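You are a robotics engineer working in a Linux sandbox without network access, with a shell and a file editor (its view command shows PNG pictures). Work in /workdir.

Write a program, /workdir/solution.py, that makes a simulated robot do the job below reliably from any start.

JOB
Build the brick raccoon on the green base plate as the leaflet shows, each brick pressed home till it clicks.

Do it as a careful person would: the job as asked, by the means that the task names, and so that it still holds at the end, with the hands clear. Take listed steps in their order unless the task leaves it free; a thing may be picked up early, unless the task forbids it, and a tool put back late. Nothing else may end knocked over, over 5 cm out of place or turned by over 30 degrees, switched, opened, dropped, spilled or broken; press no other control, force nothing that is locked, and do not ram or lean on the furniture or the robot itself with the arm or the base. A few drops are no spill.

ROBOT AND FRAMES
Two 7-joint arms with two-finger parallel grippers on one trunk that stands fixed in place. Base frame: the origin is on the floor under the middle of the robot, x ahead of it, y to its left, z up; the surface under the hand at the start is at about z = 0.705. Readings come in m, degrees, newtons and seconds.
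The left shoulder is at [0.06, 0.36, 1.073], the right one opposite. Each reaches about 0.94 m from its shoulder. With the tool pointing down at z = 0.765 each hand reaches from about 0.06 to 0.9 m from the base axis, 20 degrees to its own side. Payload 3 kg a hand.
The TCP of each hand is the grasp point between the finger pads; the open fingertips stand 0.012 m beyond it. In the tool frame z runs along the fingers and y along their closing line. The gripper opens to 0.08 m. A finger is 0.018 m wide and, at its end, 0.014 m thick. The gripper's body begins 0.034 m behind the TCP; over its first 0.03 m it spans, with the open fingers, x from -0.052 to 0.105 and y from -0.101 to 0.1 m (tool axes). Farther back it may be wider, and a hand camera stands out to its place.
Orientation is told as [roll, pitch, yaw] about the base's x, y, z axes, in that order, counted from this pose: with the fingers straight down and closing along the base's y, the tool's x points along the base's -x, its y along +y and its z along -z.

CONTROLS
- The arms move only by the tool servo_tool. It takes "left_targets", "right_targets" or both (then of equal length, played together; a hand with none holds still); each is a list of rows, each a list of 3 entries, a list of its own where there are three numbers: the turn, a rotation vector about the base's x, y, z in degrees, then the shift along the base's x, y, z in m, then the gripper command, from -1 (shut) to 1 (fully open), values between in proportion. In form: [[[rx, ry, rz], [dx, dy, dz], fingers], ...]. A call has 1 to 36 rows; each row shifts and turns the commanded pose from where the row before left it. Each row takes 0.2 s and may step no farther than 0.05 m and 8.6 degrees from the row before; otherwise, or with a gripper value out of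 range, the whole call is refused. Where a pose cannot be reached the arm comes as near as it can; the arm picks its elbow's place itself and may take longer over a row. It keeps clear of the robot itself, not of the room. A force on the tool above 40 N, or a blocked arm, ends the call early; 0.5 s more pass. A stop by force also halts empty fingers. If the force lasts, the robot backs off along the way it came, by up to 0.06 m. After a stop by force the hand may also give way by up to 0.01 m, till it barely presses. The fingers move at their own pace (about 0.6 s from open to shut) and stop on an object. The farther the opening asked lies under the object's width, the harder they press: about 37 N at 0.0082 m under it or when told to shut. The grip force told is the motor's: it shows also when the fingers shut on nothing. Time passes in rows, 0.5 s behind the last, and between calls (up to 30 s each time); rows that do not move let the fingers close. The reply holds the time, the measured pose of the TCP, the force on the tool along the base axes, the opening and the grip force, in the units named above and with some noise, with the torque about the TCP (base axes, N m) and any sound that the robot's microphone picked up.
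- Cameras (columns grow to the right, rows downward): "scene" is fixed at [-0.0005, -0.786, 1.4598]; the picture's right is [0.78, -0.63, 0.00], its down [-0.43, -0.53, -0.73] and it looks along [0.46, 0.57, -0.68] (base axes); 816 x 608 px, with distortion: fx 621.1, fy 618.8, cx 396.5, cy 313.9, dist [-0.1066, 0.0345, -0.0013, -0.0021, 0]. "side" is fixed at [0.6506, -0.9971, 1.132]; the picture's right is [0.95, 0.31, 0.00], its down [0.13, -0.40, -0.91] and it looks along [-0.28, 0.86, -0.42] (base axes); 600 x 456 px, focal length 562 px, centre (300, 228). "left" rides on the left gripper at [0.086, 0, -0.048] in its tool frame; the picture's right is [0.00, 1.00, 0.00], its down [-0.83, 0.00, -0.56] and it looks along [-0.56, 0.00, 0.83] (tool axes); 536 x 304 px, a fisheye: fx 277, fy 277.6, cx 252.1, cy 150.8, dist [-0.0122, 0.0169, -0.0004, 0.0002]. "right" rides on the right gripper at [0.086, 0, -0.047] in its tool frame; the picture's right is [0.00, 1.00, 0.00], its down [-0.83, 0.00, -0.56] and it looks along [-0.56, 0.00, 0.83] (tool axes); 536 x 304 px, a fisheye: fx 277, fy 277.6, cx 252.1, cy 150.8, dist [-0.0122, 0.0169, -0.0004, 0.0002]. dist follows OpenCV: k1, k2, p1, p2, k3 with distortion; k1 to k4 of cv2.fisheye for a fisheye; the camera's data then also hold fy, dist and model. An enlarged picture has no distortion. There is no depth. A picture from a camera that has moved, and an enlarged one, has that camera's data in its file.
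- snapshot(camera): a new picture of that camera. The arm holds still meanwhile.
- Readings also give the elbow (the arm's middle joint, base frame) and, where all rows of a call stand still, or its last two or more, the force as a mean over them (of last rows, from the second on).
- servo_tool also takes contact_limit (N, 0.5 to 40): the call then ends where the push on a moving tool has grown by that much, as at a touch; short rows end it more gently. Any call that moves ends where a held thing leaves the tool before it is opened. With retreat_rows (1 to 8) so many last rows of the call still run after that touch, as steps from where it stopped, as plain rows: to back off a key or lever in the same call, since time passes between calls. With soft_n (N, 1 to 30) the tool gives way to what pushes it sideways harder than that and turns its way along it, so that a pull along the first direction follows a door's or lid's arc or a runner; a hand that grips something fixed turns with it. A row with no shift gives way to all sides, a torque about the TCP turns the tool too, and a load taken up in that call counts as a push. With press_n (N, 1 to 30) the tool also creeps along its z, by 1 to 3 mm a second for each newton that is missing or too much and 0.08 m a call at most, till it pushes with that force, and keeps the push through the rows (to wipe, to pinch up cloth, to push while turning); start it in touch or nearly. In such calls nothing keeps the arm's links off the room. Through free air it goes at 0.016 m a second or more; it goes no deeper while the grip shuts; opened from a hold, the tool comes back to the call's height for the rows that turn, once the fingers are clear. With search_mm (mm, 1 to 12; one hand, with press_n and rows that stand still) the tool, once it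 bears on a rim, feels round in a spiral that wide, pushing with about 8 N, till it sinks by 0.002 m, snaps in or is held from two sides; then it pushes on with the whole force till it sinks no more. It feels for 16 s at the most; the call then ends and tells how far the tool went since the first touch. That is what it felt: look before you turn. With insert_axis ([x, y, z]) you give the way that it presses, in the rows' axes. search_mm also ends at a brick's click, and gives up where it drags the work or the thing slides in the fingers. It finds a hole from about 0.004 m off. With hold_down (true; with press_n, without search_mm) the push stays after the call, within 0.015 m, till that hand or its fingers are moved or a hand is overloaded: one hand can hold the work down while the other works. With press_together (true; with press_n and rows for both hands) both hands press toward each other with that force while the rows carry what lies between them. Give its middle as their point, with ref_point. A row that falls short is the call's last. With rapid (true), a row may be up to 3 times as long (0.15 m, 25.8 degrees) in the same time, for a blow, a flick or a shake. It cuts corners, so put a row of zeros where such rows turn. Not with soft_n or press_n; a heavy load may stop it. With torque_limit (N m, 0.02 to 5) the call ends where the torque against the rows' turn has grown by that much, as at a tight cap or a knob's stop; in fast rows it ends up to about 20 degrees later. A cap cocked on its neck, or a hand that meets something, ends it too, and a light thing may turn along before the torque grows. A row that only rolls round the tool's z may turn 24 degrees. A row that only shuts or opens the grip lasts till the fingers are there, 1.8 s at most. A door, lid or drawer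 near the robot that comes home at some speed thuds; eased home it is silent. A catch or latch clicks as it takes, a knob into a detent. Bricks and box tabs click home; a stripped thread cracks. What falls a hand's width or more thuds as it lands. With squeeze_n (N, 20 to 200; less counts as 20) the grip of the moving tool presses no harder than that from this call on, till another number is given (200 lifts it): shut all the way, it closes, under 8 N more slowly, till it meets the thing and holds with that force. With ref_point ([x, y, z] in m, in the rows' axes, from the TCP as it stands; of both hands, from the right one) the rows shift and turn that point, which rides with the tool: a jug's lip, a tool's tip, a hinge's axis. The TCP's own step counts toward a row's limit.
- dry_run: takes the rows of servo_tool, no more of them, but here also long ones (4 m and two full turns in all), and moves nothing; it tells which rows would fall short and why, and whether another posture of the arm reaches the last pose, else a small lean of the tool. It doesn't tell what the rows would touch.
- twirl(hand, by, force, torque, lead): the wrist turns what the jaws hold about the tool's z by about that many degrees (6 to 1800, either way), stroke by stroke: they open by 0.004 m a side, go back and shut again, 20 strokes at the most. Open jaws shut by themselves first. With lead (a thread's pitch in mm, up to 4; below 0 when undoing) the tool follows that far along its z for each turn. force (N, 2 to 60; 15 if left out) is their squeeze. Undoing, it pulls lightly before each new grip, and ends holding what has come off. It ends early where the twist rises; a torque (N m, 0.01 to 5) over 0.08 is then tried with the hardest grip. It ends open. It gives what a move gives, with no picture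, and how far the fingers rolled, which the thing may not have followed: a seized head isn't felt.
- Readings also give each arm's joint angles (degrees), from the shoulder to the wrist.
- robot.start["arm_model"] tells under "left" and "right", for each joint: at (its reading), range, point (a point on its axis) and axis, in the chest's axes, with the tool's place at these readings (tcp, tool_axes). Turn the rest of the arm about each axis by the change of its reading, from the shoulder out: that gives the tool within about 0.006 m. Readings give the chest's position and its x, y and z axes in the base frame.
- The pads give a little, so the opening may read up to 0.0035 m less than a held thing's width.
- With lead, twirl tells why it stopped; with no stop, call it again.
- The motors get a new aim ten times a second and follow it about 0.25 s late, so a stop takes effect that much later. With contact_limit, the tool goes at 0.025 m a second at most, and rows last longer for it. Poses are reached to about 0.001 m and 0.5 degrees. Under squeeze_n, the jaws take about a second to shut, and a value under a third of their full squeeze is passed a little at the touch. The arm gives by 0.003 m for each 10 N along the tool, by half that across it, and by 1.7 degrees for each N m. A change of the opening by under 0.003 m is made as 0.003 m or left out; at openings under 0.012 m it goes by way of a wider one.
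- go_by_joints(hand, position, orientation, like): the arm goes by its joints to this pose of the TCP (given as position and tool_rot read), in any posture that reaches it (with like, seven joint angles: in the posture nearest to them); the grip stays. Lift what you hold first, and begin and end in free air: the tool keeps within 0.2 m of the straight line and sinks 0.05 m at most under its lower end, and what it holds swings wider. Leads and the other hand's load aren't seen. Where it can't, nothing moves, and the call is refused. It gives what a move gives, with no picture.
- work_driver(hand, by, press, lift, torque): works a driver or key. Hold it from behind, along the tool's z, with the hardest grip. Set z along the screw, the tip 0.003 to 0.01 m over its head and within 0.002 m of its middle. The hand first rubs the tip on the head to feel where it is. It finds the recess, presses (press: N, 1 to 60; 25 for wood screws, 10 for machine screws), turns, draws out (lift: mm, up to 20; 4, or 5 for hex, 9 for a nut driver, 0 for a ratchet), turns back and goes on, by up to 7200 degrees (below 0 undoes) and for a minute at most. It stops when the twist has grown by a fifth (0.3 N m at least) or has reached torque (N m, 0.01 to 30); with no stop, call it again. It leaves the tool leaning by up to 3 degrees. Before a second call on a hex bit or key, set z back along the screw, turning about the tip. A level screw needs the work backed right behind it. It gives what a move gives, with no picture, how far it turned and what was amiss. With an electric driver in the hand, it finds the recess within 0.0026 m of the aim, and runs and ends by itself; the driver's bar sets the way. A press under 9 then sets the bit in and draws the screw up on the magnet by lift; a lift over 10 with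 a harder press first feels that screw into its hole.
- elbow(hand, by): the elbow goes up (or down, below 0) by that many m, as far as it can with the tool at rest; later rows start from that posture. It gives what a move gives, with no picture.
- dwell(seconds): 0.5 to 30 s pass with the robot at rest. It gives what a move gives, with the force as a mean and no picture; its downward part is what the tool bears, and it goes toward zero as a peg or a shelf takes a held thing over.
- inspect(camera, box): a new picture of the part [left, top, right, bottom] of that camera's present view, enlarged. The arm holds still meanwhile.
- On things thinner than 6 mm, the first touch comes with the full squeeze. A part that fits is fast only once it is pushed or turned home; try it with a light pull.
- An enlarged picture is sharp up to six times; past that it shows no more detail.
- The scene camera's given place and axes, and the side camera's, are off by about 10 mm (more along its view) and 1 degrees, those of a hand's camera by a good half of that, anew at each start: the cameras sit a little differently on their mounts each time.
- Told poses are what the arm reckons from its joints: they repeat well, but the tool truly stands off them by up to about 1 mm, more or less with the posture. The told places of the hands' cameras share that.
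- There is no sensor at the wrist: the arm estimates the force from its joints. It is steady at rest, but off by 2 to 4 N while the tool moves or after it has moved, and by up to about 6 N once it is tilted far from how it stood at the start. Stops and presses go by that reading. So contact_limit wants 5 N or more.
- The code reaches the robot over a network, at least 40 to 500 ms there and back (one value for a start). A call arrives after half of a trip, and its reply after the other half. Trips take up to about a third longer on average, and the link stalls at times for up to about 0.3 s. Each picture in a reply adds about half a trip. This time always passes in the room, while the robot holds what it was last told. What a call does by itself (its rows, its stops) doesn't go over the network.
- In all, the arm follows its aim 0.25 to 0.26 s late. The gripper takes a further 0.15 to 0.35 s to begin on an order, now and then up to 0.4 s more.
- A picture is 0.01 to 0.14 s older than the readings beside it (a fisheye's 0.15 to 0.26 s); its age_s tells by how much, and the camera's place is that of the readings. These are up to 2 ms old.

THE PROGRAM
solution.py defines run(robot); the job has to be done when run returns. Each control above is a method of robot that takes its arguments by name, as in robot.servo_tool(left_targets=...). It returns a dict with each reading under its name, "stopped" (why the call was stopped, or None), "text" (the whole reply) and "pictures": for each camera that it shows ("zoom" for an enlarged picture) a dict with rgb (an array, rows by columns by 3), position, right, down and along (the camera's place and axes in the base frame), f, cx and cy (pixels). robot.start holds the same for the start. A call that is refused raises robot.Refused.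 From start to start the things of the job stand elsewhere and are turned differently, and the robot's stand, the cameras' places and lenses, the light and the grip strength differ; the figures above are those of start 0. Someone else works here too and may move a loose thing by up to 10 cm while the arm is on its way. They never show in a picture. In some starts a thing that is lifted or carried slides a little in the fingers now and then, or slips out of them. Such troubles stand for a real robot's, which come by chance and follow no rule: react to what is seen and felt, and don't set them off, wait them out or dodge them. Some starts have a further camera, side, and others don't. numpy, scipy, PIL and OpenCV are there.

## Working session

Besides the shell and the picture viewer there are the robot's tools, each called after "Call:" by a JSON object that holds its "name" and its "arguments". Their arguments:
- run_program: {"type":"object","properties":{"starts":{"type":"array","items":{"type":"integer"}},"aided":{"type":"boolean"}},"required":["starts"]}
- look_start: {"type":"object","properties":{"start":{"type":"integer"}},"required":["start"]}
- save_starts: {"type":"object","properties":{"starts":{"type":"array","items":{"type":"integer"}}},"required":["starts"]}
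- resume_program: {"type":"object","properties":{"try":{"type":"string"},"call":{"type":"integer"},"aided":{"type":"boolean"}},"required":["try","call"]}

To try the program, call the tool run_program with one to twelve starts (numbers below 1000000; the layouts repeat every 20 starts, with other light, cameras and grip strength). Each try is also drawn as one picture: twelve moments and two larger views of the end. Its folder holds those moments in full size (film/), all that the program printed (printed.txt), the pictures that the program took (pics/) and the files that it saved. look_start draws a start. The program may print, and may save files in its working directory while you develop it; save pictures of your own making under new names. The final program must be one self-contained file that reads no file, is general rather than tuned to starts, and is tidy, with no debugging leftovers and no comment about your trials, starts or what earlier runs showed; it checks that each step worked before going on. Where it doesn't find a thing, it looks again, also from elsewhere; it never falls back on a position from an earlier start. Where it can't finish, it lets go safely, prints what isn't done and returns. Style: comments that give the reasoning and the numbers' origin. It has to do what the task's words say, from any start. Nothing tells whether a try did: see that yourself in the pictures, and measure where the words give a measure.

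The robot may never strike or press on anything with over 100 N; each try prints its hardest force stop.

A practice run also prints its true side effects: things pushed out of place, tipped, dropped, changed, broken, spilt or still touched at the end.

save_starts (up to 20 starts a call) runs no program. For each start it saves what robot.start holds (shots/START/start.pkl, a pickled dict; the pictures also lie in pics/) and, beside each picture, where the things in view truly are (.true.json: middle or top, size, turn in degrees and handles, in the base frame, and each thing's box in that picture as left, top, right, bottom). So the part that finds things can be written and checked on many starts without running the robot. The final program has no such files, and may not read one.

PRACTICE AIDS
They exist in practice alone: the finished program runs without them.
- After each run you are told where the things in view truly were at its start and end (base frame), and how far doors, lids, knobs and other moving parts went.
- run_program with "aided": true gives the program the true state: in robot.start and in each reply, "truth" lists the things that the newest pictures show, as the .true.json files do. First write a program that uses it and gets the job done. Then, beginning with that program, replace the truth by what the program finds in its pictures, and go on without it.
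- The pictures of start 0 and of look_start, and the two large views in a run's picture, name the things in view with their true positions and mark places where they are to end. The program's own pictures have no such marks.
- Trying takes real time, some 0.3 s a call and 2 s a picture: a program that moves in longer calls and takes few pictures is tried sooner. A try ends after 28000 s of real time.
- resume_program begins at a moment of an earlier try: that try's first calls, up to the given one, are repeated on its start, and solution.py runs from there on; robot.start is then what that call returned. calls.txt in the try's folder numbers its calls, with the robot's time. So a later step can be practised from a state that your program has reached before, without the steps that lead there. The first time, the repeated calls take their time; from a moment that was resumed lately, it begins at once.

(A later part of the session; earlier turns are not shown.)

```bash
cd /workdir && cat src/10_geometry.py src/12_raccoon.py src/20_vision.py
```

```text
import collections
import contextlib
import functools
import itertools
import re

import cv2
import numpy as np
from scipy.optimize import least_squares, linear_sum_assignment
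from scipy.spatial.transform import Rotation

MM = 0.001
UP = np.array([0.0, 0.0, 1.0])

# Sizes of the bricks, measured in enlarged pictures against the 16 mm stud pitch.
PITCH = 16 * MM
HEIGHT = 19.2 * MM
PLATE_HEIGHT = 6.4 * MM
STUD_HEIGHT = 4.2 * MM
STUD_RADIUS = 4.6 * MM
HOLE_RADIUS = 2.85 * MM
SLOPE_LIP = 7.1 * MM
PLAY = 0.1 * MM         # each wall stands so far inside its grid line
BEVEL = 0.1 * MM        # and the edges that show lie this much further in


def turn(axis, degrees):
    """Rotation matrix about a unit axis."""
    return cv2.Rodrigues(np.asarray(axis, float) * np.radians(degrees))[0]


def pose(place=(0, 0, 0), axes=None, yaw=0.0):
    """4 x 4 pose from a place and either its axes or a turn about the vertical."""
    T = np.eye(4)
    T[:3, :3] = turn(UP, yaw) if axes is None else axes
    T[:3, 3] = place
    return T


def inverse(T):
    return pose(-T[:3, :3].T @ T[:3, 3], T[:3, :3].T)


def carry(T, points):
    """Points of a frame, told in the frame's parent."""
    return np.asarray(points, float) @ T[:3, :3].T + T[:3, 3]


def turn_vector(R):
    """Rotation vector in degrees."""
    return Rotation.from_matrix(R).as_rotvec(degrees=True)


def blend(A, B, share):
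    """The pose that lies this share of the way from A to B."""
    return pose(A[:3, 3] + share * (B - A)[:3, 3], turn(turn_vector(B[:3, :3] @ A[:3, :3].T), share) @ A[:3, :3])


def norm(v):
    return float(np.linalg.norm(v))


def unit(v):
    return v / np.maximum(np.linalg.norm(v, axis=-1, keepdims=True), 1e-12)


def yaw_of(T):
    return float(np.degrees(np.arctan2(T[1, 0], T[0, 0])))


def wrap(angle, period=360.0):
    return (angle + period / 2) % period - period / 2


class Solid:
    """A convex prism (an x-z outline drawn out along y) with studs on top."""

    def __init__(self, outline, y_from, y_to, studs=()):
        n = len(outline)
        self.corners = np.array([(x, y, z) for y in (y_from, y_to) for x, z in outline])
        sides = np.roll(outline, -1, 0) - np.array(outline)
        normals = unit(np.array([(dz, 0, -dx) for dx, dz in sides]))
        self.normals = np.vstack([normals, [(0, -1, 0), (0, 1, 0)]])
        self.offsets = (self.corners @ self.normals.T).max(0)
        # Each edge: its two corners and the two faces that meet there.
        self.edges = [(i + k * n, (i + 1) % n + k * n, i, n + k) for k in (0, 1) for i in range(n)]
        self.edges += [(i, i + n, i, (i - 1) % n) for i in range(n)]
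        self.studs = np.array(studs, float).reshape(-1, 3)
        self.low, self.high = self.corners.min(0), self.corners.max(0)
        self.middle = (self.low + self.high) / 2
        ring = STUD_RADIUS * np.array([(np.cos(a), np.sin(a), 0) for a in np.arange(8) * np.pi / 4])
        self.hull = np.vstack([self.corners] + [stud + ring for stud in self.studs])

    def hides(self, points, eye, margin):
        """Which points (own frame) the solid, grown by margin, hides from the eye."""
        rays = eye - points
        gap = self.offsets + margin - points @ self.normals.T
        rate = rays @ self.normals.T
        at = gap / np.where(np.abs(rate) < 1e-12, 1e-12, rate)
        enter = np.where(rate <= -1e-12, at, 0).max(1).clip(0)
        hidden = enter < np.where(rate > -1e-12, at, 1).min(1)
        if len(self.studs):
            top = self.studs[0, 2] - 0.2 * MM
            rise = np.where(np.abs(rays[:, 2]) < 1e-9, 1e-9, rays[:, 2])
            ends = np.sort([(top - STUD_HEIGHT - points[:, 2]) / rise, (top - points[:, 2]) / rise], 0).clip(0, 1)
            apart = self.studs[None, :, :2] - points[:, None, :2]
            flat = rays[:, None, :2]
            at = (apart * flat).sum(2) / np.maximum((flat ** 2).sum(2), 1e-12)
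            at = at.clip(ends[0][:, None], ends[1][:, None])
            near = ((apart - at[..., None] * flat) ** 2).sum(2) < (STUD_RADIUS + 0.7 * MM) ** 2
            hidden |= near.any(1) & (ends[1] > ends[0])
        return hidden


def block(low, high):
    return Solid([(low[0], low[2]), (high[0], low[2]), (high[0], high[2]), (low[0], high[2])], low[1], high[1])


def brick_solid(length, width, height=HEIGHT, sloped=False):
    """A brick with its origin in the middle of its underside; a slope falls toward +x."""
    a, b = (n * PITCH / 2 - PLAY - BEVEL for n in (length, width))
    roof = [(a, SLOPE_LIP), (0, height - BEVEL)] if sloped else [(a, height - BEVEL)]
    studs = [((i - (length - 1) / 2) * PITCH, (j - (width - 1) / 2) * PITCH, height + STUD_HEIGHT)
             for i in range(1 if sloped else length) for j in range(width)]
    return Solid([(-a, BEVEL), (a, BEVEL)] + roof + [(-a, height - BEVEL)], -b, b, studs)


SHAPES = {"2x2": brick_solid(2, 2), "2x3": brick_solid(3, 2), "2x6": brick_solid(6, 2),
          "slope": brick_solid(2, 2, sloped=True), "plate": brick_solid(10, 6, PLATE_HEIGHT)}


class Slot:
    """Where the leaflet puts a brick, in the plate's frame: x along the plate, y to the back."""

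    def __init__(self, step, colour, shape, x, y=0, yaw=0):
        self.step, self.colour, self.shape, self.solid = step, colour, shape, SHAPES[shape]
        self.pose = pose((x * PITCH, y * PITCH, PLATE_HEIGHT + (step - 2) * HEIGHT), yaw=yaw)

    def studs_under(self, other):
        """How many of this brick's studs the other one sits on."""
        studs = carry(inverse(other.pose) @ self.pose, self.solid.studs)
        return int(((studs > other.solid.low) & (studs < other.solid.high)).all(1).sum())

    def __str__(self):
        return f"step {self.step}: {self.colour} {self.shape} at stud {self.pose[0, 3] / PITCH:+.0f}"


# The leaflet's steps 2 to 9, a layer each (step 1 is the bare plate). Places are in studs from the plate's
# middle. Within a step the middle brick goes first, so that none has to be fitted in between two others.
RACCOON = [Slot(*row) for row in (
    (2, "black", "2x3", -3, -0.5, 90), (2, "black", "2x3", 1, -0.5, 90), (2, "grey", "2x2", 4),
    (3, "grey", "2x6", -1), (3, "black", "2x2", 4),
    (4, "white", "2x2", -1), (4, "grey", "2x2", -3), (4, "grey", "2x2", 1), (4, "grey", "2x2", 4),
    (5, "white", "2x2", -1), (5, "grey", "slope", -3, 0, 180), (5, "grey", "slope", 1), (5, "black", "slope", 4),
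    (6, "white", "2x6", -1),
    (7, "grey", "2x2", -1), (7, "black", "2x2", -3), (7, "black", "2x2", 1),
    (8, "grey", "2x6", -1),
    (9, "black", "slope", -3), (9, "black", "slope", 1, 0, 180))]


def camera_pose(picture):
    """The camera's pose as told with a picture, its rounded axes made square again."""
    u, _, vt = np.linalg.svd(np.array([picture["right"], picture["down"], picture["along"]], float).T)
    return pose(picture["position"], u @ vt)


class View:
    """An enlarged (so undistorted) picture with the pose of its camera."""

    def __init__(self, picture, correction=None):
        self.told = camera_pose(picture)
        self.pose = self.told if correction is None else self.told @ correction
        self.f = picture["f"]
        self.centre = np.array([picture["cx"], picture["cy"]]) - 0.5    # pixel middles are whole numbers
        self.rgb = picture["rgb"].astype(np.float32)

    @property
    def eye(self):
        return self.pose[:3, 3]

    def project(self, points):
        q = (np.asarray(points) - self.eye) @ self.pose[:3, :3]
        return self.centre + self.f * q[..., :2] / np.maximum(q[..., 2:], 1e-3)

    def on_level(self, pixels, z):
        """Where the pixels' rays meet the level plane at height z."""
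        q = (np.asarray(pixels, float) - self.centre) / self.f
        rays = np.concatenate([q, np.ones_like(q[..., :1])], -1) @ self.pose[:3, :3].T
        return self.eye + rays * (z - self.eye[2]) / np.minimum(rays[..., 2:], -0.05)

    def pixel_size(self, point):
        return max((point - self.eye) @ self.pose[:3, 2], 0.02) / self.f

    def shows(self, pixels, margin=0):
        size = np.array(self.rgb.shape[1::-1])
        return ((pixels >= margin) & (pixels <= size - 1 - margin)).all(-1)

    def sample(self, image, pixels):
        """Values of an image of this view at any array of pixels."""
        grid = np.ascontiguousarray(pixels, np.float32)
        flat = grid.reshape(len(grid), -1, 2)
        values = cv2.remap(image, flat, None, cv2.INTER_LINEAR, borderMode=cv2.BORDER_REPLICATE)
        return values.reshape(grid.shape[:-1] + image.shape[2:])

    def coarse(self, factor):
        """The same view with pixels so many times as large."""
        small = object.__new__(View)
        small.__dict__.update(self.__dict__)
        side = int(round(len(self.rgb) / max(factor, 1.0)))
        scale = side / len(self.rgb)
        small.rgb = cv2.resize(self.rgb, (side, side), interpolation=cv2.INTER_AREA)
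        small.f, small.centre = self.f * scale, (self.centre + 0.5) * scale - 0.5
        return small


class Model:
    """Solids that are fixed to each other, as points on their edges and on the rims of their stud holes."""

    def __init__(self, parts, spacing=2.5 * MM, rim_points=12):
        self.parts = parts
        rows = []
        for index, (solid, T) in enumerate(parts):
            R = T[:3, :3]
            for i, j, face_a, face_b in solid.edges:
                start, along = solid.corners[i], solid.corners[j] - solid.corners[i]
                n = max(1, int(norm(along) / spacing))
                faces = R @ solid.normals[face_a], R @ solid.normals[face_b]
                rows += [(carry(T, start + along * (k + 1) / (n + 1)), R @ unit(along), *faces, index, -1)
                         for k in range(n)]
            for number, stud in enumerate(solid.studs):
                for a in np.arange(rim_points) * 2 * np.pi / rim_points:
                    point = stud + HOLE_RADIUS * np.array([np.cos(a), np.sin(a), 0])
                    rows.append((carry(T, point), R @ (-np.sin(a), np.cos(a), 0), R[:, 2], R[:, 2], index, number))
        columns = [np.array(column) for column in zip(*rows)]
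        buried = np.zeros(len(rows), bool)
        for index, (solid, T) in enumerate(parts):
            depth = (carry(inverse(T), columns[0]) @ solid.normals.T - solid.offsets).max(1)
            buried |= (depth < -0.5 * MM) & (columns[4] != index)
        self.points, self.tangents, self.face_a, self.face_b, self.part, self.stud = (c[~buried] for c in columns)
        self.hull = np.vstack([carry(T, solid.hull) for solid, T in parts])
        self.middle = (self.hull.min(0) + self.hull.max(0)) / 2

    def seen(self, T, view, blockers=()):
        """Indices of the points that the view shows with the model at pose T."""
        eye = carry(inverse(T), view.eye)
        sight = unit(eye - self.points)
        facing = np.stack([(sight * self.face_a).sum(1), (sight * self.face_b).sum(1)])
        # A face seen under less than 7 degrees has its edges too near together to tell apart.
        keep = (facing.max(0) > np.where(self.stud < 0, 0.12, 0.3))
        keep = np.flatnonzero(keep & view.shows(view.project(carry(T, self.points)), 4))
        others = [(solid, inverse(T) @ place, 1.0 * MM) for solid, place in blockers]
        for solid, place, margin in [(s, p, -0.05 * MM) for s, p in self.parts] + others:
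            back = inverse(place)
            lifted = self.points[keep] + 0.3 * MM * sight[keep]
            keep = keep[~solid.hides(carry(back, lifted), carry(back, eye), margin)]
        return keep

    def trace(self, T, view, keep):
        """Places, pixels and picture normals of these points; on a hole's rim the normal points outward."""
        points = carry(T, self.points[keep])
        pixels = view.project(points)
        along = unit(view.project(points + 0.2 * MM * self.tangents[keep] @ T[:3, :3].T) - pixels)
        return points, pixels, np.stack([-along[:, 1], along[:, 0]], 1)


MODELS = {name: Model([(solid, np.eye(4))]) for name, solid in SHAPES.items()}


def edge_profiles(view, pixels, normals, holes, half, length):
    """How edge-like the picture is (0 to 1) at each pixel's step along the normals, from -half to half.

    Each profile is a mean over `length` pixels along the edge, which lifts black-on-black edges out of the
    grain. The contrast is taken against the root of the brightness, as the grain grows that way too.
    """
    across = np.arange(-half - 2, half + 3)[None, :, None, None] * normals[:, None, None]
    tangents = np.stack([normals[:, 1], -normals[:, 0]], 1) * np.where(holes, 0.45, 1.0)[:, None]
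    along = np.linspace(-length / 2, length / 2, 7)[None, None, :, None] * tangents[:, None, None]
    line = view.sample(view.rgb, pixels[:, None, None] + across + along).mean(2)
    slope = (2 * (line[:, 3:-1] - line[:, 1:-3]) + line[:, 4:] - line[:, :-4]) / 3
    contrast = np.where(holes[:, None], slope.mean(2).clip(0), np.sqrt((slope ** 2).mean(2)))
    return contrast / np.sqrt(line[:, 2:-2].mean(2) + 8)


def strongest_edges(profiles):
    """The three highest peaks of each profile: their offsets in pixels and their strengths (0 to 1)."""
    before, middle, after = profiles[:, :-2], profiles[:, 1:-1], profiles[:, 2:]
    peaks = np.where((middle > before) & (middle >= after), middle, 0)
    shift = 0.5 * (after - before) / np.maximum(2 * middle - before - after, 1e-6)
    offsets = np.arange(middle.shape[1]) - middle.shape[1] // 2 + shift.clip(-0.5, 0.5)
    best = np.argsort(-peaks, 1)[:, :3]
    height = np.take_along_axis(peaks, best, 1)
    return np.take_along_axis(offsets, best, 1), height ** 2 / (height ** 2 + EDGE_CONTRAST ** 2)


EDGE_CONTRAST = 0.8     # about three times what the grain alone gives in edge_profiles


class Fit:
    """A model's pose after fitting, with how well the pictures bear each point out (0 to 1)."""

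    def __init__(self, model, T, index, support):
        self.pose, self.support = T, support
        self.part, self.stud = model.part[index], model.stud[index]
        self.quality = float(support.mean()) if len(support) else 0.0

    def of(self, chosen):
        return float(self.support[chosen].mean()) if chosen.any() else 0.0


def fit_model(model, start, views, freedom, axes=np.eye(3), reach=1.5 * MM, blockers=()):
    """Move the model from `start` till its edges lie on those of the pictures.

    freedom: how far it may be off along (m) and about (degrees) the given axes. Each point is drawn to
    the edges near it, in a window that narrows from `reach` to about a pixel.
    """
    spread = np.concatenate([freedom[:3], np.radians(freedom[3:])])
    pivot, total, T = carry(start, model.middle), np.zeros(6), start
    index, support = np.zeros(0, int), np.zeros(0)
    for window in (reach, reach / 2, reach / 4, 0):
        blocks = []
        for view in views:
            size = view.pixel_size(pivot)
            if window and window < size:
                continue
            view = view.coarse(window / size / 5)
            size = view.pixel_size(pivot)
            keep = model.seen(T, view, blockers)
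            if len(keep) < 8:
                continue
            points, pixels, normals = model.trace(T, view, keep)
            half = int(max(window, 0.5 * MM) / size) + 3
            profiles = edge_profiles(view, pixels, normals, model.stud[keep] >= 0, half, max(2.5 * MM / size, 4))
            offsets, strengths = strongest_edges(profiles)
            moves = [np.tile(a, (len(points), 1)) for a in axes.T] + [np.cross(a, points - pivot) for a in axes.T]
            slopes = np.stack([((view.project(points + 1e-5 * m) - pixels) * normals).sum(1) / 1e-5 for m in moves], 1)
            blocks.append((keep, offsets * size, strengths, slopes * size, np.full(len(keep), max(size, 0.15 * MM))))
        if not blocks:
            continue
        index, offsets, strengths, slopes, grain = (np.concatenate(b) for b in zip(*blocks))
        step = np.zeros(6)
        for share in (0.7, 0.6, 0.5, 0.4, 0.3, 0.25):
            width = np.maximum(window * share, grain)[:, None]
            pull = strengths * np.exp(-0.5 * ((offsets - (slopes @ step)[:, None]) / width) ** 2)
            target = (pull ** 2 * offsets).sum(1) / np.maximum((pull ** 2).sum(1), 1e-12)
            # Neighbouring points err together, so each counts for a ninth of a measurement.
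            weight = pull.max(1) / (3 * grain) ** 2
            normal = slopes.T @ (slopes * weight[:, None]) + np.diag(spread ** -2.0)
            step = np.linalg.solve(normal, slopes.T @ (weight * target) - total / spread ** 2)
        total = total + step
        R = cv2.Rodrigues(axes @ total[3:])[0]
        T = pose(pivot + axes @ total[:3] - R @ pivot, R) @ start
        miss = (offsets - (slopes @ step)[:, None]) / np.maximum(1.2 * grain, 0.3 * MM)[:, None]
        support = (strengths * np.exp(-0.5 * miss ** 2)).max(1)
    return Fit(model, T, index, support)
```

```bash
cd /workdir && cat src/22_search.py src/24_bricks.py src/26_table.py
```

```text
class EdgeMaps:
    """A view at a coarse scale, as maps of edge strength (0 to 1) by direction, for trying many poses."""

    BINS = 16

    def __init__(self, view, point, size=0.7 * MM):
        self.view = view.coarse(size / view.pixel_size(point))
        image = cv2.GaussianBlur(self.view.rgb, (0, 0), 0.7)
        gain = 1 / np.sqrt(image.mean(2, keepdims=True) + 8)
        gx, gy = (cv2.Sobel(image, cv2.CV_32F, a, 1 - a) * gain / 3 for a in (1, 0))
        lines, rims = [], []
        for a in np.arange(self.BINS) * 2 * np.pi / self.BINS:
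            across, along = gx * np.cos(a) + gy * np.sin(a), gy * np.cos(a) - gx * np.sin(a)
            stray = np.sqrt((along ** 2).mean(2))
            lines.append(np.sqrt((across ** 2).mean(2)) - stray)
            rims.append(across.mean(2) - stray)
        maps = np.array(lines + rims, np.float32).clip(0) ** 2
        maps = maps / (maps + EDGE_CONTRAST ** 2)
        self.maps = np.array([0.5 * (m + cv2.dilate(m, np.ones((3, 3)))) for m in maps])
        self.maps[:, [0, -1], :] = self.maps[:, :, [0, -1]] = 0.3

    def rate(self, model, T, shifts, blockers=()):
        """Mean edge strength on the model at pose T moved by each of the shifts."""
        view, side = self.view, self.maps.shape[1]
        keep = model.seen(T, view, blockers)
        if len(keep) < 12:
            return np.zeros(len(shifts))
        keep = keep[::1 + len(keep) // 300]
        points, _, normals = model.trace(T, view, keep)
        bins = np.round(np.arctan2(normals[:, 1], normals[:, 0]) * self.BINS / (2 * np.pi)).astype(int) % self.BINS
        bins += self.BINS * (model.stud[keep] >= 0)
        R = view.pose[:3, :3]
        q = ((points - view.eye) @ R).T.astype(np.float32)[:, None, :] + (shifts @ R).T.astype(np.float32)[:, :, None]
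        u, v = ((q[k] / q[2] * view.f + view.centre[k] + 0.5).astype(np.int32).clip(0, side - 1) for k in (0, 1))
        return self.maps.ravel()[(bins * side + v) * side + u].mean(1)

    def best(self, model, starts, shifts, count=1, blockers=()):
        """The best shift of each start; of those, the `count` best as (rating, pose)."""
        found = []
        for T in starts:
            ratings = self.rate(model, T, shifts, blockers)
            found.append((float(ratings.max()), pose(shifts[ratings.argmax()]) @ T))
        return sorted(found, key=lambda item: -item[0])[:count]


def lattice(x, y, z=0.0, step=1.5 * MM):
    """Shifts on a grid that reaches so far each way along the three axes."""
    ticks = [np.arange(-round(r / step), round(r / step) + 1) * step for r in (x, y, z)]
    return np.array(list(itertools.product(*ticks)))


def spun(T, degrees, axis=UP, about=None):
    """The pose T turned about an axis through its origin or through the given point."""
    about = T[:3, 3] if about is None else about
    R = turn(axis, degrees)
    return pose(about - R @ about, R) @ T


def green_patches(view):
    """Outlines of the patches in the plate's green, largest first; gaps up to 20 mm are bridged."""
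    r, g, b = cv2.GaussianBlur(view.rgb, (0, 0), 1.5).transpose(2, 0, 1) + 4
    mask = ((g > 1.35 * r) & (g > 1.2 * b)).astype(np.uint8)
    mask = cv2.morphologyEx(mask, cv2.MORPH_OPEN, np.ones((3, 3)))
    outlines = cv2.findContours(mask, cv2.RETR_EXTERNAL, cv2.CHAIN_APPROX_NONE)[0]
    return [o[:, 0].astype(float) for o in sorted(outlines, key=cv2.contourArea, reverse=True) if len(o) > 60]


def box_round(points):
    """Middle, length, width and heading of the smallest level rectangle round the points."""
    (x, y), (a, b), angle = cv2.minAreaRect((points[:, :2] / MM).astype(np.float32))
    return np.array([x, y]) * MM, max(a, b) * MM, min(a, b) * MM, angle + (90 if b > a else 0)


def find_bare_plate(view, table):
    """The empty plate in one view, whose camera may still be off by 15 mm; None if it isn't there."""
    model = MODELS["plate"]
    for outline in green_patches(view)[:3]:
        middle, length, width, heading = box_round(view.on_level(outline, table + PLATE_HEIGHT))
        scale = 16 * PITCH / (length + width - 3 * MM)     # the studs and the rim widen the patch a little
        if not (0.8 < scale < 1.25 and 1.3 < length / width < 2.0):
            continue
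        top = view.eye + scale * (np.append(middle, table + PLATE_HEIGHT) - view.eye)
        start = pose(top - PLATE_HEIGHT * UP, yaw=heading)
        starts = [spun(start, a) for a in (-3, -1.5, 0, 1.5, 3)]
        sight = unit(top - view.eye)
        shifts = np.vstack([lattice(6 * MM, 6 * MM) + sight * d * MM for d in (-9, -6, -3, 0, 3, 6, 9)])
        start = EdgeMaps(view, top).best(model, starts, shifts)[0][1]
        fit = fit_model(model, start, [view], [0.01, 0.01, 0.01, 1.5, 1.5, 3], reach=2 * MM)
        if fit.quality > 0.5:
            return fit
    return None


def solve_mount(views, plates):
    """The camera's true seat on the hand: the one with which all views put the plate in one place.

    Returns the correction of the told camera pose, the plate's pose and the remaining miss.
    """
    marks = np.array([(x, y, PLATE_HEIGHT) for x in (-0.04, 0.04) for y in (-0.04, 0.04)])
    plates = [T if T[:3, 0] @ plates[0][:3, 0] > 0 else T @ pose(yaw=180) for T in plates]
    seen = [carry(inverse(view.pose) @ T, marks) for view, T in zip(views, plates)]

    def unpack(x):
        return pose(x[:3], cv2.Rodrigues(x[3:6])[0]), pose(x[6:9], yaw=np.degrees(x[9]))

    def misses(x):
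        correction, plate = unpack(x)
        gaps = [carry(view.told @ correction, points) - carry(plate, marks) for view, points in zip(views, seen)]
        return np.concatenate([np.ravel(gaps) / (0.3 * MM), x[:3] / (8 * MM), x[3:6] / np.radians(1)])

    first = np.concatenate([np.zeros(6), plates[0][:3, 3], [np.radians(yaw_of(plates[0]))]])
    result = least_squares(misses, first, loss="soft_l1", x_scale=1e-3)
    return (*unpack(result.x), float(np.sqrt(np.mean(result.fun[:-6] ** 2))) * 0.3 * MM)


# How many quarter turns about the vertical look different, for each shape.
QUARTERS = {"2x2": 1, "2x3": 2, "2x6": 2, "slope": 4}
# Brightness against the wood beside them: black reads about 0.25, grey 0.73 and white 1.2.
SHADES = {"black": 0.25, "grey": 0.73, "white": 1.2}


class Colours:
    """A view's pixels sorted into bare wood, plate green and the neutral tones of the bricks.

    All is judged against the wood in the same picture, which takes out the camera's cast and exposure.
    """

    def __init__(self, view):
        self.view = view
        r, g, b = cv2.GaussianBlur(view.rgb, (0, 0), 1.2).transpose(2, 0, 1) + 4
        warm, tint = np.log(r / b), np.log(g / np.sqrt(r * b))
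        self.green = (g > 1.35 * r) & (g > 1.2 * b)
        # Wood is 0.35 to 0.75 warm and 0.1 to 0.2 tinted; a neutral brick is about 0.5 less warm than it.
        likely = (warm > 0.3) & (warm < 0.9) & (tint > 0.03) & (tint < 0.3) & (g > 30)
        cooler = warm - (np.median(warm[likely]) if likely.any() else 0.55)
        wood = (np.abs(cooler) < 0.24) & (tint > 0) & (tint < 0.32)
        self.brightness = g
        self.level = self.spread(g, wood & (g > 0.6 * self.spread(g, wood)))
        dark = g < 0.4 * self.level
        self.wood = wood & ~dark
        self.neutral = ((cooler < -0.24) & (cooler > -0.85) | dark) & (np.abs(tint - 0.05) < 0.17) & ~self.green

    @staticmethod
    def spread(image, known):
        """The image's mean over the known pixels round about, within some tenth of the picture."""
        small = [cv2.resize(a.astype(np.float32), (32, 32), interpolation=cv2.INTER_AREA) for a in (image * known, known)]
        total, share = (cv2.GaussianBlur(a, (0, 0), 2.5) + 0.01 * a.mean() + 1e-6 for a in small)
        return cv2.resize(total / share, image.shape[::-1])

    def at(self, image, points):
        """An image's values at the pixels of these points."""
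        return self.view.sample(image.astype(np.float32), self.view.project(points)[:, None])[:, 0]

    def shade(self, shape, T):
        """Brightness of a brick against the wood, on the face that looks up; a slope's roof may glare, so not there."""
        solid = SHAPES[shape]
        if T[2, 2] < 0.9:
            inside = silhouette(self.view, solid, T, -2 * MM, upper=True)
            return float(np.median((self.brightness / self.level)[inside])) if inside.any() else SHADES["grey"]
        top = lattice(solid.high[0] - 2 * MM, solid.high[1] - 2 * MM, step=2 * MM) + HEIGHT * UP
        apart = np.linalg.norm(top[:, None, :2] - solid.studs[None, :, :2], axis=2).min(1)
        top = carry(T, top[(apart > STUD_RADIUS + MM) & (apart < 0.7 * PITCH) & (top[:, 0] < solid.studs[:, 0].max() + 7 * MM)])
        return float(np.median(self.at(self.brightness, top) / self.at(self.level, top)))


def silhouette(view, solid, T, margin=0.0, upper=False):
    """Mask of the pixels that a solid covers, grown by the margin; with `upper`, less its sides.

    The sides are lit by the table, so they can have the very colour of the wood.
    """
    points = carry(T, solid.hull)
    points = points[points[:, 2] > points[:, 2].min() + 5 * MM] if upper else points
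    mask = np.zeros(view.rgb.shape[:2], np.uint8)
    cv2.fillConvexPoly(mask, cv2.convexHull(view.project(points).clip(-9000, 9000).round().astype(np.int32)), 1)
    reach = int(round(abs(margin) / view.pixel_size(points.mean(0))))
    disc = cv2.getStructuringElement(cv2.MORPH_ELLIPSE, (2 * reach + 1,) * 2)
    return (cv2.dilate if margin > 0 else cv2.erode)(mask, disc) > 0


class Brick:
    """A loose brick as seen. `grain` is a pixel's size on it in the best picture, `shades` its brightness in each."""

    def __init__(self, shape, T, quality, grain, shade):
        self.shape, self.solid, self.pose = shape, SHAPES[shape], T
        self.quality, self.grain, self.shades = quality, grain, [shade]
        self.colour = None

    @property
    def middle(self):
        return carry(self.pose, self.solid.middle)

    @property
    def upright(self):
        return self.pose[2, 2] > 0.97

    def unlikeness(self, colour):
        """Glare from the lamps only ever adds brightness, so the darkest sighting counts."""
        return abs(np.sqrt(min(self.shades)) - np.sqrt(SHADES[colour]))

    def overlaps(self, other):
        return any((np.abs(carry(inverse(a.pose), b.middle) - a.solid.middle) < a.solid.high - a.solid.middle + 4 * MM).all()
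                   for a, b in ((self, other), (other, self)))


def guess_bricks(maps, seed, floor_at, span, blockers):
    """The likeliest shapes and poses of an upright brick that covers the seed and is at most `span` long."""
    guesses = []
    for shape, quarters in QUARTERS.items():
        half = SHAPES[shape].high
        if 2 * half[0] > max(span + 10 * MM, 2 * PITCH):
            continue
        step = 3 if shape == "2x6" else 6       # so that no corner is more than 1.3 mm off the nearest try
        shifts = lattice(half[0] - 3 * MM, half[1] - 3 * MM)
        found = []
        for yaw in range(0, 90 * quarters, step):
            start = pose(np.append(seed[:2], floor_at(seed)), yaw=yaw)
            found += maps.best(MODELS[shape], [start], shifts @ start[:3, :3].T, 1, blockers)
        guesses += [(rating, shape, T) for rating, T in sorted(found, key=lambda item: -item[0])[:quarters + 1]]
    top = max(rating for rating, _, _ in guesses)
    return [(shape, pose((T[0, 3], T[1, 3], floor_at(T[:3, 3])), T[:3, :3]))
            for rating, shape, T in guesses if rating > max(top - 0.12, 0.45)]


def weigh(colours, shape, start, blockers):
    """Fit a guess. Returns the evidence for it and the brick, or None if the picture doesn't bear it out.

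    The evidence is a sum over the edge points, so a long brick wins over a short one that matches one end of it.
    """
    view = colours.view
    fit = fit_model(MODELS[shape], start, [view], [3 * MM, 3 * MM, 0.7 * MM, 0.3, 0.3, 4], reach=2 * MM, blockers=blockers)
    inside = silhouette(view, SHAPES[shape], fit.pose, -1.5 * MM, upper=True)
    if len(fit.support) < 30 or not inside.any():
        return None
    filled = 1 - colours.wood[inside].mean()
    if fit.quality < 0.5 or filled < 0.75 or fit.of(fit.stud >= 0) < 0.45:
        return None
    level = pose(fit.pose[:3, 3], yaw=yaw_of(fit.pose))
    brick = Brick(shape, level, fit.quality, view.pixel_size(level[:3, 3]), colours.shade(shape, level))
    return (fit.support - 0.5).sum() * filled ** 2, brick


def find_bricks(colours, floor_at, wanted, blockers, known):
    """The upright bricks that a view shows whole, and the middles of the other brick-coloured patches.

    floor_at gives the height of what lies under a point, wanted tells where to search, and the known bricks
    are tried first where they were.
    """
    view = colours.view
    level = floor_at(view.eye)
    size = view.pixel_size(view.on_level(np.array(view.rgb.shape[:2]) / 2, level))
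    neutral = cv2.morphologyEx(colours.neutral.astype(np.uint8), cv2.MORPH_CLOSE, np.ones((int(3 * MM / size) | 1,) * 2))
    for solid, T in blockers:
        neutral[silhouette(view, solid, T, 2 * MM)] = 0
    pixels = np.stack(np.meshgrid(*(np.arange(n) for n in neutral.shape[::-1])), -1)
    labels = cv2.connectedComponents(neutral)[1]
    left = neutral * wanted(view.on_level(pixels, level + HEIGHT))
    found, patches, blockers, maps = [], [], list(blockers), None
    for _ in range(40):
        depth = cv2.distanceTransform(np.pad(left, 1), cv2.DIST_L2, 3)[1:-1, 1:-1]
        row, column = np.unravel_index(depth.argmax(), depth.shape)
        seed = view.on_level([column, row], level + 0.7 * HEIGHT)
        if depth.max() * view.pixel_size(seed) < 6 * MM:
            break
        cv2.circle(left, (int(column), int(row)), int(depth.max() + 2), 0, -1)
        maps = maps or EdgeMaps(view, seed)
        patch = pixels[labels == labels[row, column]]
        span = box_round(view.on_level(patch, seed[2]))[1] if view.shows(patch, 1).all() else np.inf
        guesses = [(other.shape, other.pose) for other in known if silhouette(view, other.solid, other.pose)[row, column]]
        weighed = [weigh(colours, *guess, blockers) for guess in guesses + guess_bricks(maps, seed, floor_at, span, blockers)]
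        brick = max(filter(None, weighed), key=lambda item: item[0], default=(0, None))[1]
        if brick and brick.quality > 0.66:
            blockers.append((brick.solid, brick.pose))
            left[silhouette(view, brick.solid, brick.pose, 2 * MM)] = 0
        if brick and view.shows(view.project(carry(brick.pose, brick.solid.hull)), 6).all():
            found.append(brick)
        else:
            patches.append(seed)
    bricks = []
    for brick in sorted(found, key=lambda brick: -brick.quality):
        if not any(brick.overlaps(other) for other in bricks):
            bricks.append(brick)
    return bricks, patches


# The trays, measured in pictures from above and by touch.
TRAY_HALF = np.array([133.5 * MM, 148.5 * MM])     # to the middle of the rim
TRAY_FLOOR = 5 * MM
RIM_HEIGHT = 14 * MM
RIM_WIDTH = 6 * MM
CELL = 15 * MM


def level_grid(middle, half, step, z):
    """Points of a level grid as an array of x by y by 3."""
    x, y = (middle[k] + np.arange(-round(half[k] / step), round(half[k] / step) + 1) * step for k in (0, 1))
    return np.stack(np.broadcast_arrays(x[:, None], y[None, :], z), -1)


def find_trays(views, middle, table):
    """Poses of the trays within 0.8 m of the middle, found by their rims: bright lines between two shadows."""
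    step, side = 1.5 * MM, 3
    grid = level_grid(middle, (0.36, 0.8), step, table + RIM_HEIGHT - 2 * MM)
    layers = []
    for colours in views:
        pixels = colours.view.project(grid)
        wood = colours.view.sample(colours.wood.astype(np.float32), pixels) > 0.5
        light = cv2.GaussianBlur(np.log(colours.view.sample(colours.brightness, pixels)), (0, 0), 0.7)
        layers.append((light, wood & colours.view.shows(pixels, 8)))
    seen = np.maximum(sum(wood.astype(np.float32) for _, wood in layers), 1)
    ridges = []
    for axis in (0, 1):
        ridge = sum(wood * (light - (np.roll(light, side, axis) + np.roll(light, -side, axis)) / 2).clip(-0.2, 0.4)
                    for light, wood in layers)
        ridges.append((ridge / seen).astype(np.float32))
    centre = tuple((np.array(grid.shape[1::-1]) - 1) / 2)
    found = []
    for quarter, yaw in itertools.product((0, 1), np.arange(-45, 45, 0.75)):
        half = np.round(TRAY_HALF[::1 - 2 * quarter] / step).astype(int)
        warp = cv2.getRotationMatrix2D(centre, -yaw, 1)
        sides = []
        for axis, ridge in enumerate(ridges):
            box = (2 * half[1], 1) if axis == 0 else (1, 2 * half[0])
            line = cv2.blur(cv2.warpAffine(ridge, warp, grid.shape[1::-1]), box)
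            sides += [np.roll(line, sign * half[axis], axis) for sign in (1, -1)]
        score = np.mean(sides, 0) + np.min(sides, 0)
        for part in (slice(0, int(centre[0])), slice(int(centre[0]), None)):
            row, column = np.unravel_index(score[:, part].argmax(), score[:, part].shape)
            offset = np.array([row - centre[1], column + part.start - centre[0], 0]) * step
            place = np.append(middle[:2], table) + turn(UP, yaw) @ offset
            found.append((score[:, part].max(), pose(place, yaw=yaw + 90 * quarter)))
    trays = []
    for score, T in sorted(found, key=lambda item: -item[0]):
        if score > 0.38 and all(norm(T[:3, 3] - other[:3, 3]) > 2 * TRAY_HALF[0] for other in trays):
            trays.append(T)
    return trays


def find_clutter(sightings, start, table):
    """Middles of the 15 mm cells behind `start` that bear other things, like the leaflet and the toys.

    sightings: views as Colours, each with the known solids in it. A cell counts if some view shows it pale or
    coloured and none shows its wood. That also takes in what a tall thing hides, which errs on the safe side.
    """
    grid = level_grid(start + [0.2, 0, 0], (0.2, 0.8), CELL / 3, table)
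    bare, covered = np.zeros((2,) + grid.shape[:2], bool)
    for colours, known in sightings:
        view = colours.view
        showy = ~colours.wood & (~colours.neutral | (colours.brightness > 0.6 * colours.level))
        free = np.ones_like(showy)
        for solid, T in known:
            free &= ~silhouette(view, solid, T, 4 * MM)
        pixels = view.project(grid)
        for result, mask, share in ((bare, colours.wood, 0.4), (covered, showy, 0.7)):
            result |= cv2.blur(view.sample((mask & free).astype(np.float32), pixels) * view.shows(pixels), (3, 3)) > share
    cells = (covered & ~bare)[::3, ::3]
    cells &= cv2.blur(cells.astype(np.float32), (3, 3)) > 2.5 / 9       # specks and scribbles stand in nobody's way
    # The nearest three cells of each line are all that a hand coming from the robot can meet.
    return grid[::3, ::3][cells & (np.cumsum(cells, 0) <= 3)]
```

```bash
cd /workdir && cat src/30_scene.py src/40_arm.py
```

```text
CLUTTER_HEIGHT = 0.27   # taken for all other things on the table: the top of the leaflet, the tallest of them


def box_of(solid, T):
    """The upright box round a solid: x, y, heading (radians), half length, half width and the height of its top."""
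    points = carry(T, solid.hull)
    middle, length, width, heading = box_round(points)
    return (*middle, np.radians(heading), length / 2, width / 2, points[:, 2].max())


def level_gaps(points, boxes):
    """How far each point is outside each box, seen from above."""
    dx, dy = (points[:, None, k] - boxes[:, k] for k in (0, 1))
    c, s = np.cos(boxes[:, 2]), np.sin(boxes[:, 2])
    return np.maximum(np.abs(dx * c + dy * s) - boxes[:, 3], np.abs(dy * c - dx * s) - boxes[:, 4])


def clearance(points, boxes):
    """The least room between the points and the boxes, beside or above them."""
    if not len(boxes):
        return np.inf
    return float(np.maximum(level_gaps(points, boxes), points[:, None, 2] - boxes[:, 5]).min())


class Scene:
    """All that is known about the table: the plate with what is built on it, the loose bricks and the obstacles."""

    def __init__(self, plate):
        self.plate, self.table = plate, plate[2, 3]
        self.trays, self.loose, self.built = [], [], []
        self.clutter = np.zeros((0, 6))
        self.model = MODELS["plate"]

    def parts(self, slots=None):
        """The plate and the bricks on it as solids with their poses in the base frame."""
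        slots = self.built if slots is None else slots
        return [(SHAPES["plate"], self.plate)] + [(slot.solid, self.plate @ slot.pose) for slot in slots]

    def count_built(self, count):
        """Take the leaflet's first so many bricks as built."""
        self.built = RACCOON[:count]
        self.model = Model([(SHAPES["plate"], np.eye(4))] + [(slot.solid, slot.pose) for slot in self.built])
        self.name_colours()

    def floor_at(self, point):
        in_tray = any((np.abs(carry(inverse(T), point)[:2]) < TRAY_HALF).all() for T in self.trays)
        return self.table + TRAY_FLOOR * in_tray

    def rims(self):
        """The trays' rims as boxes, with 1 mm more each side for how well they are known."""
        boxes = []
        for T, axis, sign in itertools.product(self.trays, (0, 1), (1, -1)):
            middle = T[:2, 3] + sign * TRAY_HALF[axis] * T[:2, axis]
            boxes.append((*middle, np.radians(yaw_of(T) + 90 * axis), RIM_WIDTH / 2 + MM,
                          TRAY_HALF[1 - axis] + RIM_WIDTH / 2, self.table + RIM_HEIGHT))
        return boxes

    def boxes(self, loose=None, slots=None):
        """Boxes round the rims, the building and the loose bricks: all as they are, or only those given."""
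        bricks = [(brick.solid, brick.pose) for brick in (self.loose if loose is None else loose)]
        return np.array(self.rims() + [box_of(*part) for part in self.parts(slots) + bricks])

    def set_clutter(self, cells):
        self.clutter = np.array([(x, y, 0, CELL / 2, CELL / 2, self.table + CLUTTER_HEIGHT) for x, y, _ in cells]).reshape(-1, 6)

    def work_area(self, points, margin=0.0):
        """Which points lie in the strip of the table that the trays and the plate take up, grown by the margin."""
        rows = [T[0, 3] + sign * TRAY_HALF[0] for T in self.trays for sign in (1, -1)]
        rows += [self.plate[0, 3] + reach for reach in ((-0.05, 0.05) if self.trays else (-0.2, 0.1))]
        return (points[..., 0] > min(rows) - margin) & (points[..., 0] < max(rows) + margin)

    def notice(self, colours, fingers, wanted):
        """Bring the loose bricks up to date from a view. Returns those seen in it and the unexplained patches."""
        view, blockers = colours.view, self.parts() + fingers
        for brick in list(self.loose):
            inside = silhouette(view, brick.solid, brick.pose, -3 * MM, upper=True)
            if view.shows(view.project(brick.middle), 10) and inside.any() and colours.wood[inside].mean() > 0.5:
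                self.loose.remove(brick)
        found, patches = find_bricks(colours, self.floor_at, wanted, blockers, self.loose)
        seen = []
        for brick in found:
            known = [other for other in self.loose if brick.overlaps(other)]
            if known and brick.grain > 0.7 * known[0].grain and brick.quality < known[0].quality - 0.08:
                # A poorer sight than the one before tells only about the colour.
                if known[0].shape == brick.shape:
                    known[0].shades += brick.shades
                continue
            if known and known[0].shape == brick.shape:
                brick.shades += known[0].shades
            self.loose = [other for other in self.loose if other not in known] + [brick]
            seen.append(brick)
        self.name_colours()
        return seen, patches

    def name_colours(self):
        """Deal out the colours that are still wanted of each shape by the bricks' brightness."""
        for shape in QUARTERS:
            bricks = [brick for brick in self.loose if brick.shape == shape]
            wanted = [slot.colour for slot in RACCOON if slot.shape == shape and slot not in self.built]
            for brick in bricks:
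                brick.colour = None
            if bricks and wanted:
                costs = np.array([[brick.unlikeness(colour) ** 2 for colour in wanted] for brick in bricks])
                for row, column in zip(*linear_sum_assignment(costs)):
                    bricks[row].colour = wanted[column] if costs[row, column] < 0.27 ** 2 else None

    def missing(self):
        """How many of the bricks still to be built haven't been found."""
        return len(RACCOON) - len(self.built) - sum(brick.colour is not None for brick in self.loose)

    def borders_agree(self, colours, plate, blockers):
        """Whether the green ends where this pose puts the plate's sides; the studs alone fit a whole pitch off too."""
        view, half = colours.view, SHAPES["plate"].high
        solids = [(slot.solid, plate @ slot.pose) for slot in self.built] + blockers
        for axis, sign, (outward, green) in itertools.product((0, 1), (1, -1), ((-4 * MM, 1), (13 * MM, 0))):
            points = np.full((15, 3), PLATE_HEIGHT)
            points[:, axis], points[:, 1 - axis] = sign * (half[axis] + outward), np.linspace(-0.85, 0.85, 15) * half[1 - axis]
            points = carry(plate, points)
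            points = points[view.shows(view.project(points), 4)]
            for solid, T in solids:
                points = points[~solid.hides(carry(inverse(T), points), carry(inverse(T), view.eye), 3 * MM)]
            if len(points) >= 4 and abs(colours.at(colours.green, points).mean() - green) > 0.6:
                return False
        return True

    def track(self, colours, blockers, wide=False):
        """Find the building in a view, near its last place or (wide) anywhere. Returns the fit, or None."""
        view = colours.view
        blockers = blockers + [(brick.solid, brick.pose) for brick in self.loose if norm(brick.middle - self.plate[:3, 3]) < 0.15]
        starts, shifts = [spun(self.plate, a) for a in (0, -2, 2, -4, 4)], lattice(9 * MM, 9 * MM)
        if wide:
            rows, columns = np.nonzero(colours.green)
            green = view.on_level(np.stack([columns, rows], 1), self.table + PLATE_HEIGHT)
            green = green[(np.linalg.norm(green - self.plate[:3, 3], axis=1) < 0.2) & self.work_area(green, 0.08)]
            if len(green) < 200:
                return None
            middle = pose(np.append(np.median(green[:, :2], 0), self.table), self.plate[:3, :3])
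            starts, shifts = [spun(middle, a) for a in range(-90, 90, 3)], lattice(0.04, 0.04, step=2 * MM)
        best = None
        for _, start in EdgeMaps(view, carry(self.plate, self.model.middle)).best(self.model, starts, shifts, 2 + 3 * wide, blockers):
            fit = fit_model(self.model, start, [view], [4 * MM, 4 * MM, MM, 0.3, 0.3, 3], reach=2 * MM, blockers=blockers)
            if fit.quality > (best.quality if best else 0.5) and self.borders_agree(colours, fit.pose, blockers):
                best = fit
        if best:
            self.plate = pose(np.append(best.pose[:2, 3], self.table), yaw=yaw_of(best.pose))
        return best


FINGERS_DOWN = np.diag([-1.0, 1.0, -1.0])
WIDEST = 0.08
SHUT = 0.0


def tool_pose(place, yaw=0.0, pitch=0.0, roll=0.0):
    """A pose of the TCP; the angles count from fingers down, as in the readings."""
    return pose(place, Rotation.from_euler("xyz", [roll, pitch, yaw], degrees=True).as_matrix() @ FINGERS_DOWN)


def heading_of(tool):
    """Yaw of a tool pose, taken from its closing line, which stays level when the hand pitches."""
    return float(np.degrees(np.arctan2(-tool[0, 1], tool[1, 1])))


class Link:
    """Makes the robot's calls and counts the sounds that their replies tell of."""

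    def __init__(self, robot):
        self.robot, self.start, self.sounds = robot, robot.start, collections.Counter()

    def call(self, name, **arguments):
        reply = getattr(self.robot, name)(**arguments)
        for heard in re.findall(r"heard:.*", reply["text"]):
            self.sounds.update(re.findall(r"click|pop", heard))
        return reply

    @property
    def joined(self):
        """How many bricks are home, going by ear: each clicks as it gets there and pops if it comes loose."""
        return self.sounds["click"] - self.sounds["pop"]


class Arm:
    """One arm with its gripper and camera. The rows of servo_tool build on the commanded pose, kept in `aim`."""

    def __init__(self, link, side):
        self.link, self.side, self.reply = link, side, link.start
        self.sign = 1 if side == "left" else -1
        self.lens = link.start["pictures"][side]
        self.mount = inverse(self.tool) @ camera_pose(self.lens)
        self.correction = np.eye(4)
        self.opening = WIDEST
        self.aim = self.tool
        joints = link.start["arm_model"][side]
        points = np.array(joints["point"])
        self.shoulder = np.array(link.start["chest position"]) + points[0]
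        self.stretch = norm(points[3] - points[1]) + norm(points[4] - points[3])
        to_wrist = points[4] - joints["tcp"]
        self.wrist_behind = -float(to_wrist @ joints["tool_axes"][2])
        self.wrist_aside = float(np.sqrt(to_wrist @ to_wrist - self.wrist_behind ** 2))

    @property
    def tool(self):
        roll, pitch, yaw = self.reply[self.side + "_tool_rot"]
        return tool_pose(self.reply[self.side + "_position"], yaw, pitch, roll)

    @property
    def width(self):
        return self.reply[self.side + "_grip_width"]

    @property
    def force(self):
        return np.array(self.reply[self.side + "_ft_force"])

    def slack(self, tool):
        """By how much the wrist stays within the stretched arm's length at this pose."""
        apart = tool[:3, 3] - self.wrist_behind * tool[:3, 2] - self.shoulder
        along = apart @ tool[:3, 2]
        return self.stretch - np.hypot(along, norm(apart - along * tool[:3, 2]) - self.wrist_aside)

    def bearing(self, place):
        return float(np.degrees(np.arctan2(*(place - self.shoulder)[1::-1])))

    def twist(self, tool):
        """The last joint's angle at this pose, counted from the middle of its range (-209 to 119 degrees)."""
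        return wrap(heading_of(tool) - self.bearing(tool[:3, 3]) + 45 * self.sign)

    def reaches(self, tool):
        """The last joint has 164 degrees each way, of which 20 are left for the elbow's swing."""
        return self.slack(tool) > 12 * MM and abs(self.twist(tool)) < 144

    def drawn_in(self, tool):
        """The pose, moved toward the shoulder as far as it takes to be reached at ease."""
        inward = unit((self.shoulder - tool[:3, 3]) * [1, 1, 0])
        for _ in range(60):
            if self.slack(tool) > 25 * MM:
                break
            tool = pose(inward * 0.01) @ tool
        return tool

    def between(self, start, end, pace):
        """Poses along a straight way, turning the way round that keeps the last joint within its range."""
        yaw = heading_of(start)
        sweep = self.twist(end) - self.twist(start) + wrap(self.bearing(end[:3, 3]) - self.bearing(start[:3, 3]))
        lean = turn_vector(turn(UP, -yaw - sweep) @ end[:3, :3] @ start[:3, :3].T @ turn(UP, yaw))
        shift = end[:3, 3] - start[:3, 3]
        count = int(max(1, np.ceil(norm(shift) / pace), np.ceil((abs(sweep) + norm(lean)) / 8.0)))
        return [pose(start[:3, 3] + share * shift,
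                     turn(UP, yaw + share * sweep) @ turn(lean, share) @ turn(UP, -yaw) @ start[:3, :3])
                for share in np.arange(1, count + 1) / count]

    def follow(self, poses, pushing=False, **options):
        """Play the poses as rows; False if the arm was stopped or fell short."""
        for first in range(0, len(poses), 36):
            rows = []
            for T in poses[first:first + 36]:
                rows.append([turn_vector(T[:3, :3] @ self.aim[:3, :3].T).round(5).tolist(),
                             (T[:3, 3] - self.aim[:3, 3]).round(7).tolist(), 2 * self.opening / WIDEST - 1])
                self.aim = T
            self.reply = self.link.call("servo_tool", **{self.side + "_targets": rows}, **options)
            miss = 0.0 if pushing else norm((self.tool - self.aim)[:3, 3])
            if self.reply["stopped"] or "commanded pose is now" in self.reply["text"] or miss > 6 * MM:
                self.aim = self.tool        # the next rows build on where the arm has got to
                return False
            # The joints move in ticks that scatter the TCP by about 0.3 mm round its command. Making up for
            # each miss in full would double that, so small misses go into a running mean.
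            if not pushing:
                self.aim = blend(self.aim, self.tool, 1.0 if miss > 1.5 * MM else 0.35)
        return True

    def go(self, *targets, opening=None, pace=0.04, rest=1, **options):
        """Straight ways through the targets, at `pace` m a row, with `rest` still rows to settle."""
        self.opening = self.opening if opening is None else opening
        poses = [self.aim]
        for target in targets:
            poses += self.between(poses[-1], target, pace)
        return self.follow(poses[1:] + poses[-1:] * rest, **options)

    def home_in(self, target, tolerance, tries):
        """Go to a pose close by, anew while the TCP stands farther beside it than the tolerance."""
        for _ in range(tries):
            if norm((self.tool - target)[:2, 3]) < tolerance and norm((self.tool - target)[:3, 3]) < 1.0 * MM:
                break
            self.go(target)

    def raise_elbow(self):
        """Left alone, the elbow drifts sideways from move to move, till a joint of the shoulder is at its end."""
        sideways = unit(np.cross(UP, self.tool[:3, 3] - self.wrist_behind * self.tool[:3, 2] - self.shoulder))
        if abs((self.reply[self.side + "_elbow"] - self.shoulder) @ sideways) > 0.06:
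            self.reply = self.link.call("elbow", hand=self.side, by=0.2)

    @property
    def wound_up(self):
        """Whether the first and third joint have swung half round against each other, near to their ends."""
        return abs(self.reply[self.side + "_joint angles"][2]) > 90

    def unwind(self):
        """Take the plain posture of the resting place, with the upper arm and the forearm untwisted."""
        self.reply = self.link.call("go_by_joints", hand=self.side, position=self.reply[self.side + "_position"],
                                    orientation=self.reply[self.side + "_tool_rot"], like=[-21, -27, 0, 149, 0, 58, -21])
        self.aim = self.tool

    def fingers(self):
        """The fingers as they stand now, as solids that hide things from the camera."""
        half = self.width / 2
        spans = [(-0.01, 0.0095, half - 0.5 * MM, half + 0.016), (-0.04, -0.008, half + 0.004, half + 0.028)]
        return [(block((-0.011, min(sign * a, sign * b), low), (0.011, max(sign * a, sign * b), high)), self.tool)
                for low, high, a, b in spans for sign in (1, -1)]

    def look(self, point, radius):
        """An enlarged picture with the point in its middle and `radius` round it."""
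        sight = carry(inverse(self.tool @ self.mount @ self.correction), point)
        depth = max(sight[2], 0.02)
        reply = self.link.call("inspect", camera=self.side, box=zoom_box(self.lens, sight[:2] / depth, radius / depth))
        return View(reply["pictures"]["zoom"], self.correction)


def zoom_box(lens, middle, half):
    """The fisheye box whose enlargement is the square round `middle` (both as tangents of the view angle).

    The enlargement is the smallest undistorted square about the box, so a flat box sets it by its width.
    """
    rows, columns = lens["rgb"].shape[:2]
    matrix = np.array([[lens["f"], 0, lens["cx"]], [0, lens["fy"], lens["cy"]], [0, 0, 1]])

    def misses(box):
        grid = np.array([[(x, box[2] + y) for x in np.linspace(box[0], box[1], 5) for y in (-8, 8)]])
        flat = cv2.fisheye.undistortPoints(grid, matrix, np.asarray(lens["dist"], float))[0]
        low, high = flat.min(0), flat.max(0)
        return [low[0] - middle[0] + half, high[0] - middle[0] - half, (low[1] + high[1]) / 2 - middle[1]]

    left, right, row = least_squares(misses, [columns * 0.4, columns * 0.6, rows / 2], diff_step=1e-3,
                                     bounds=([0, 40, 8], [columns - 40, columns, rows - 8])).x
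    return [int(min(left, right - 30)), int(row - 8), int(np.ceil(right)), int(row + 8)]
```

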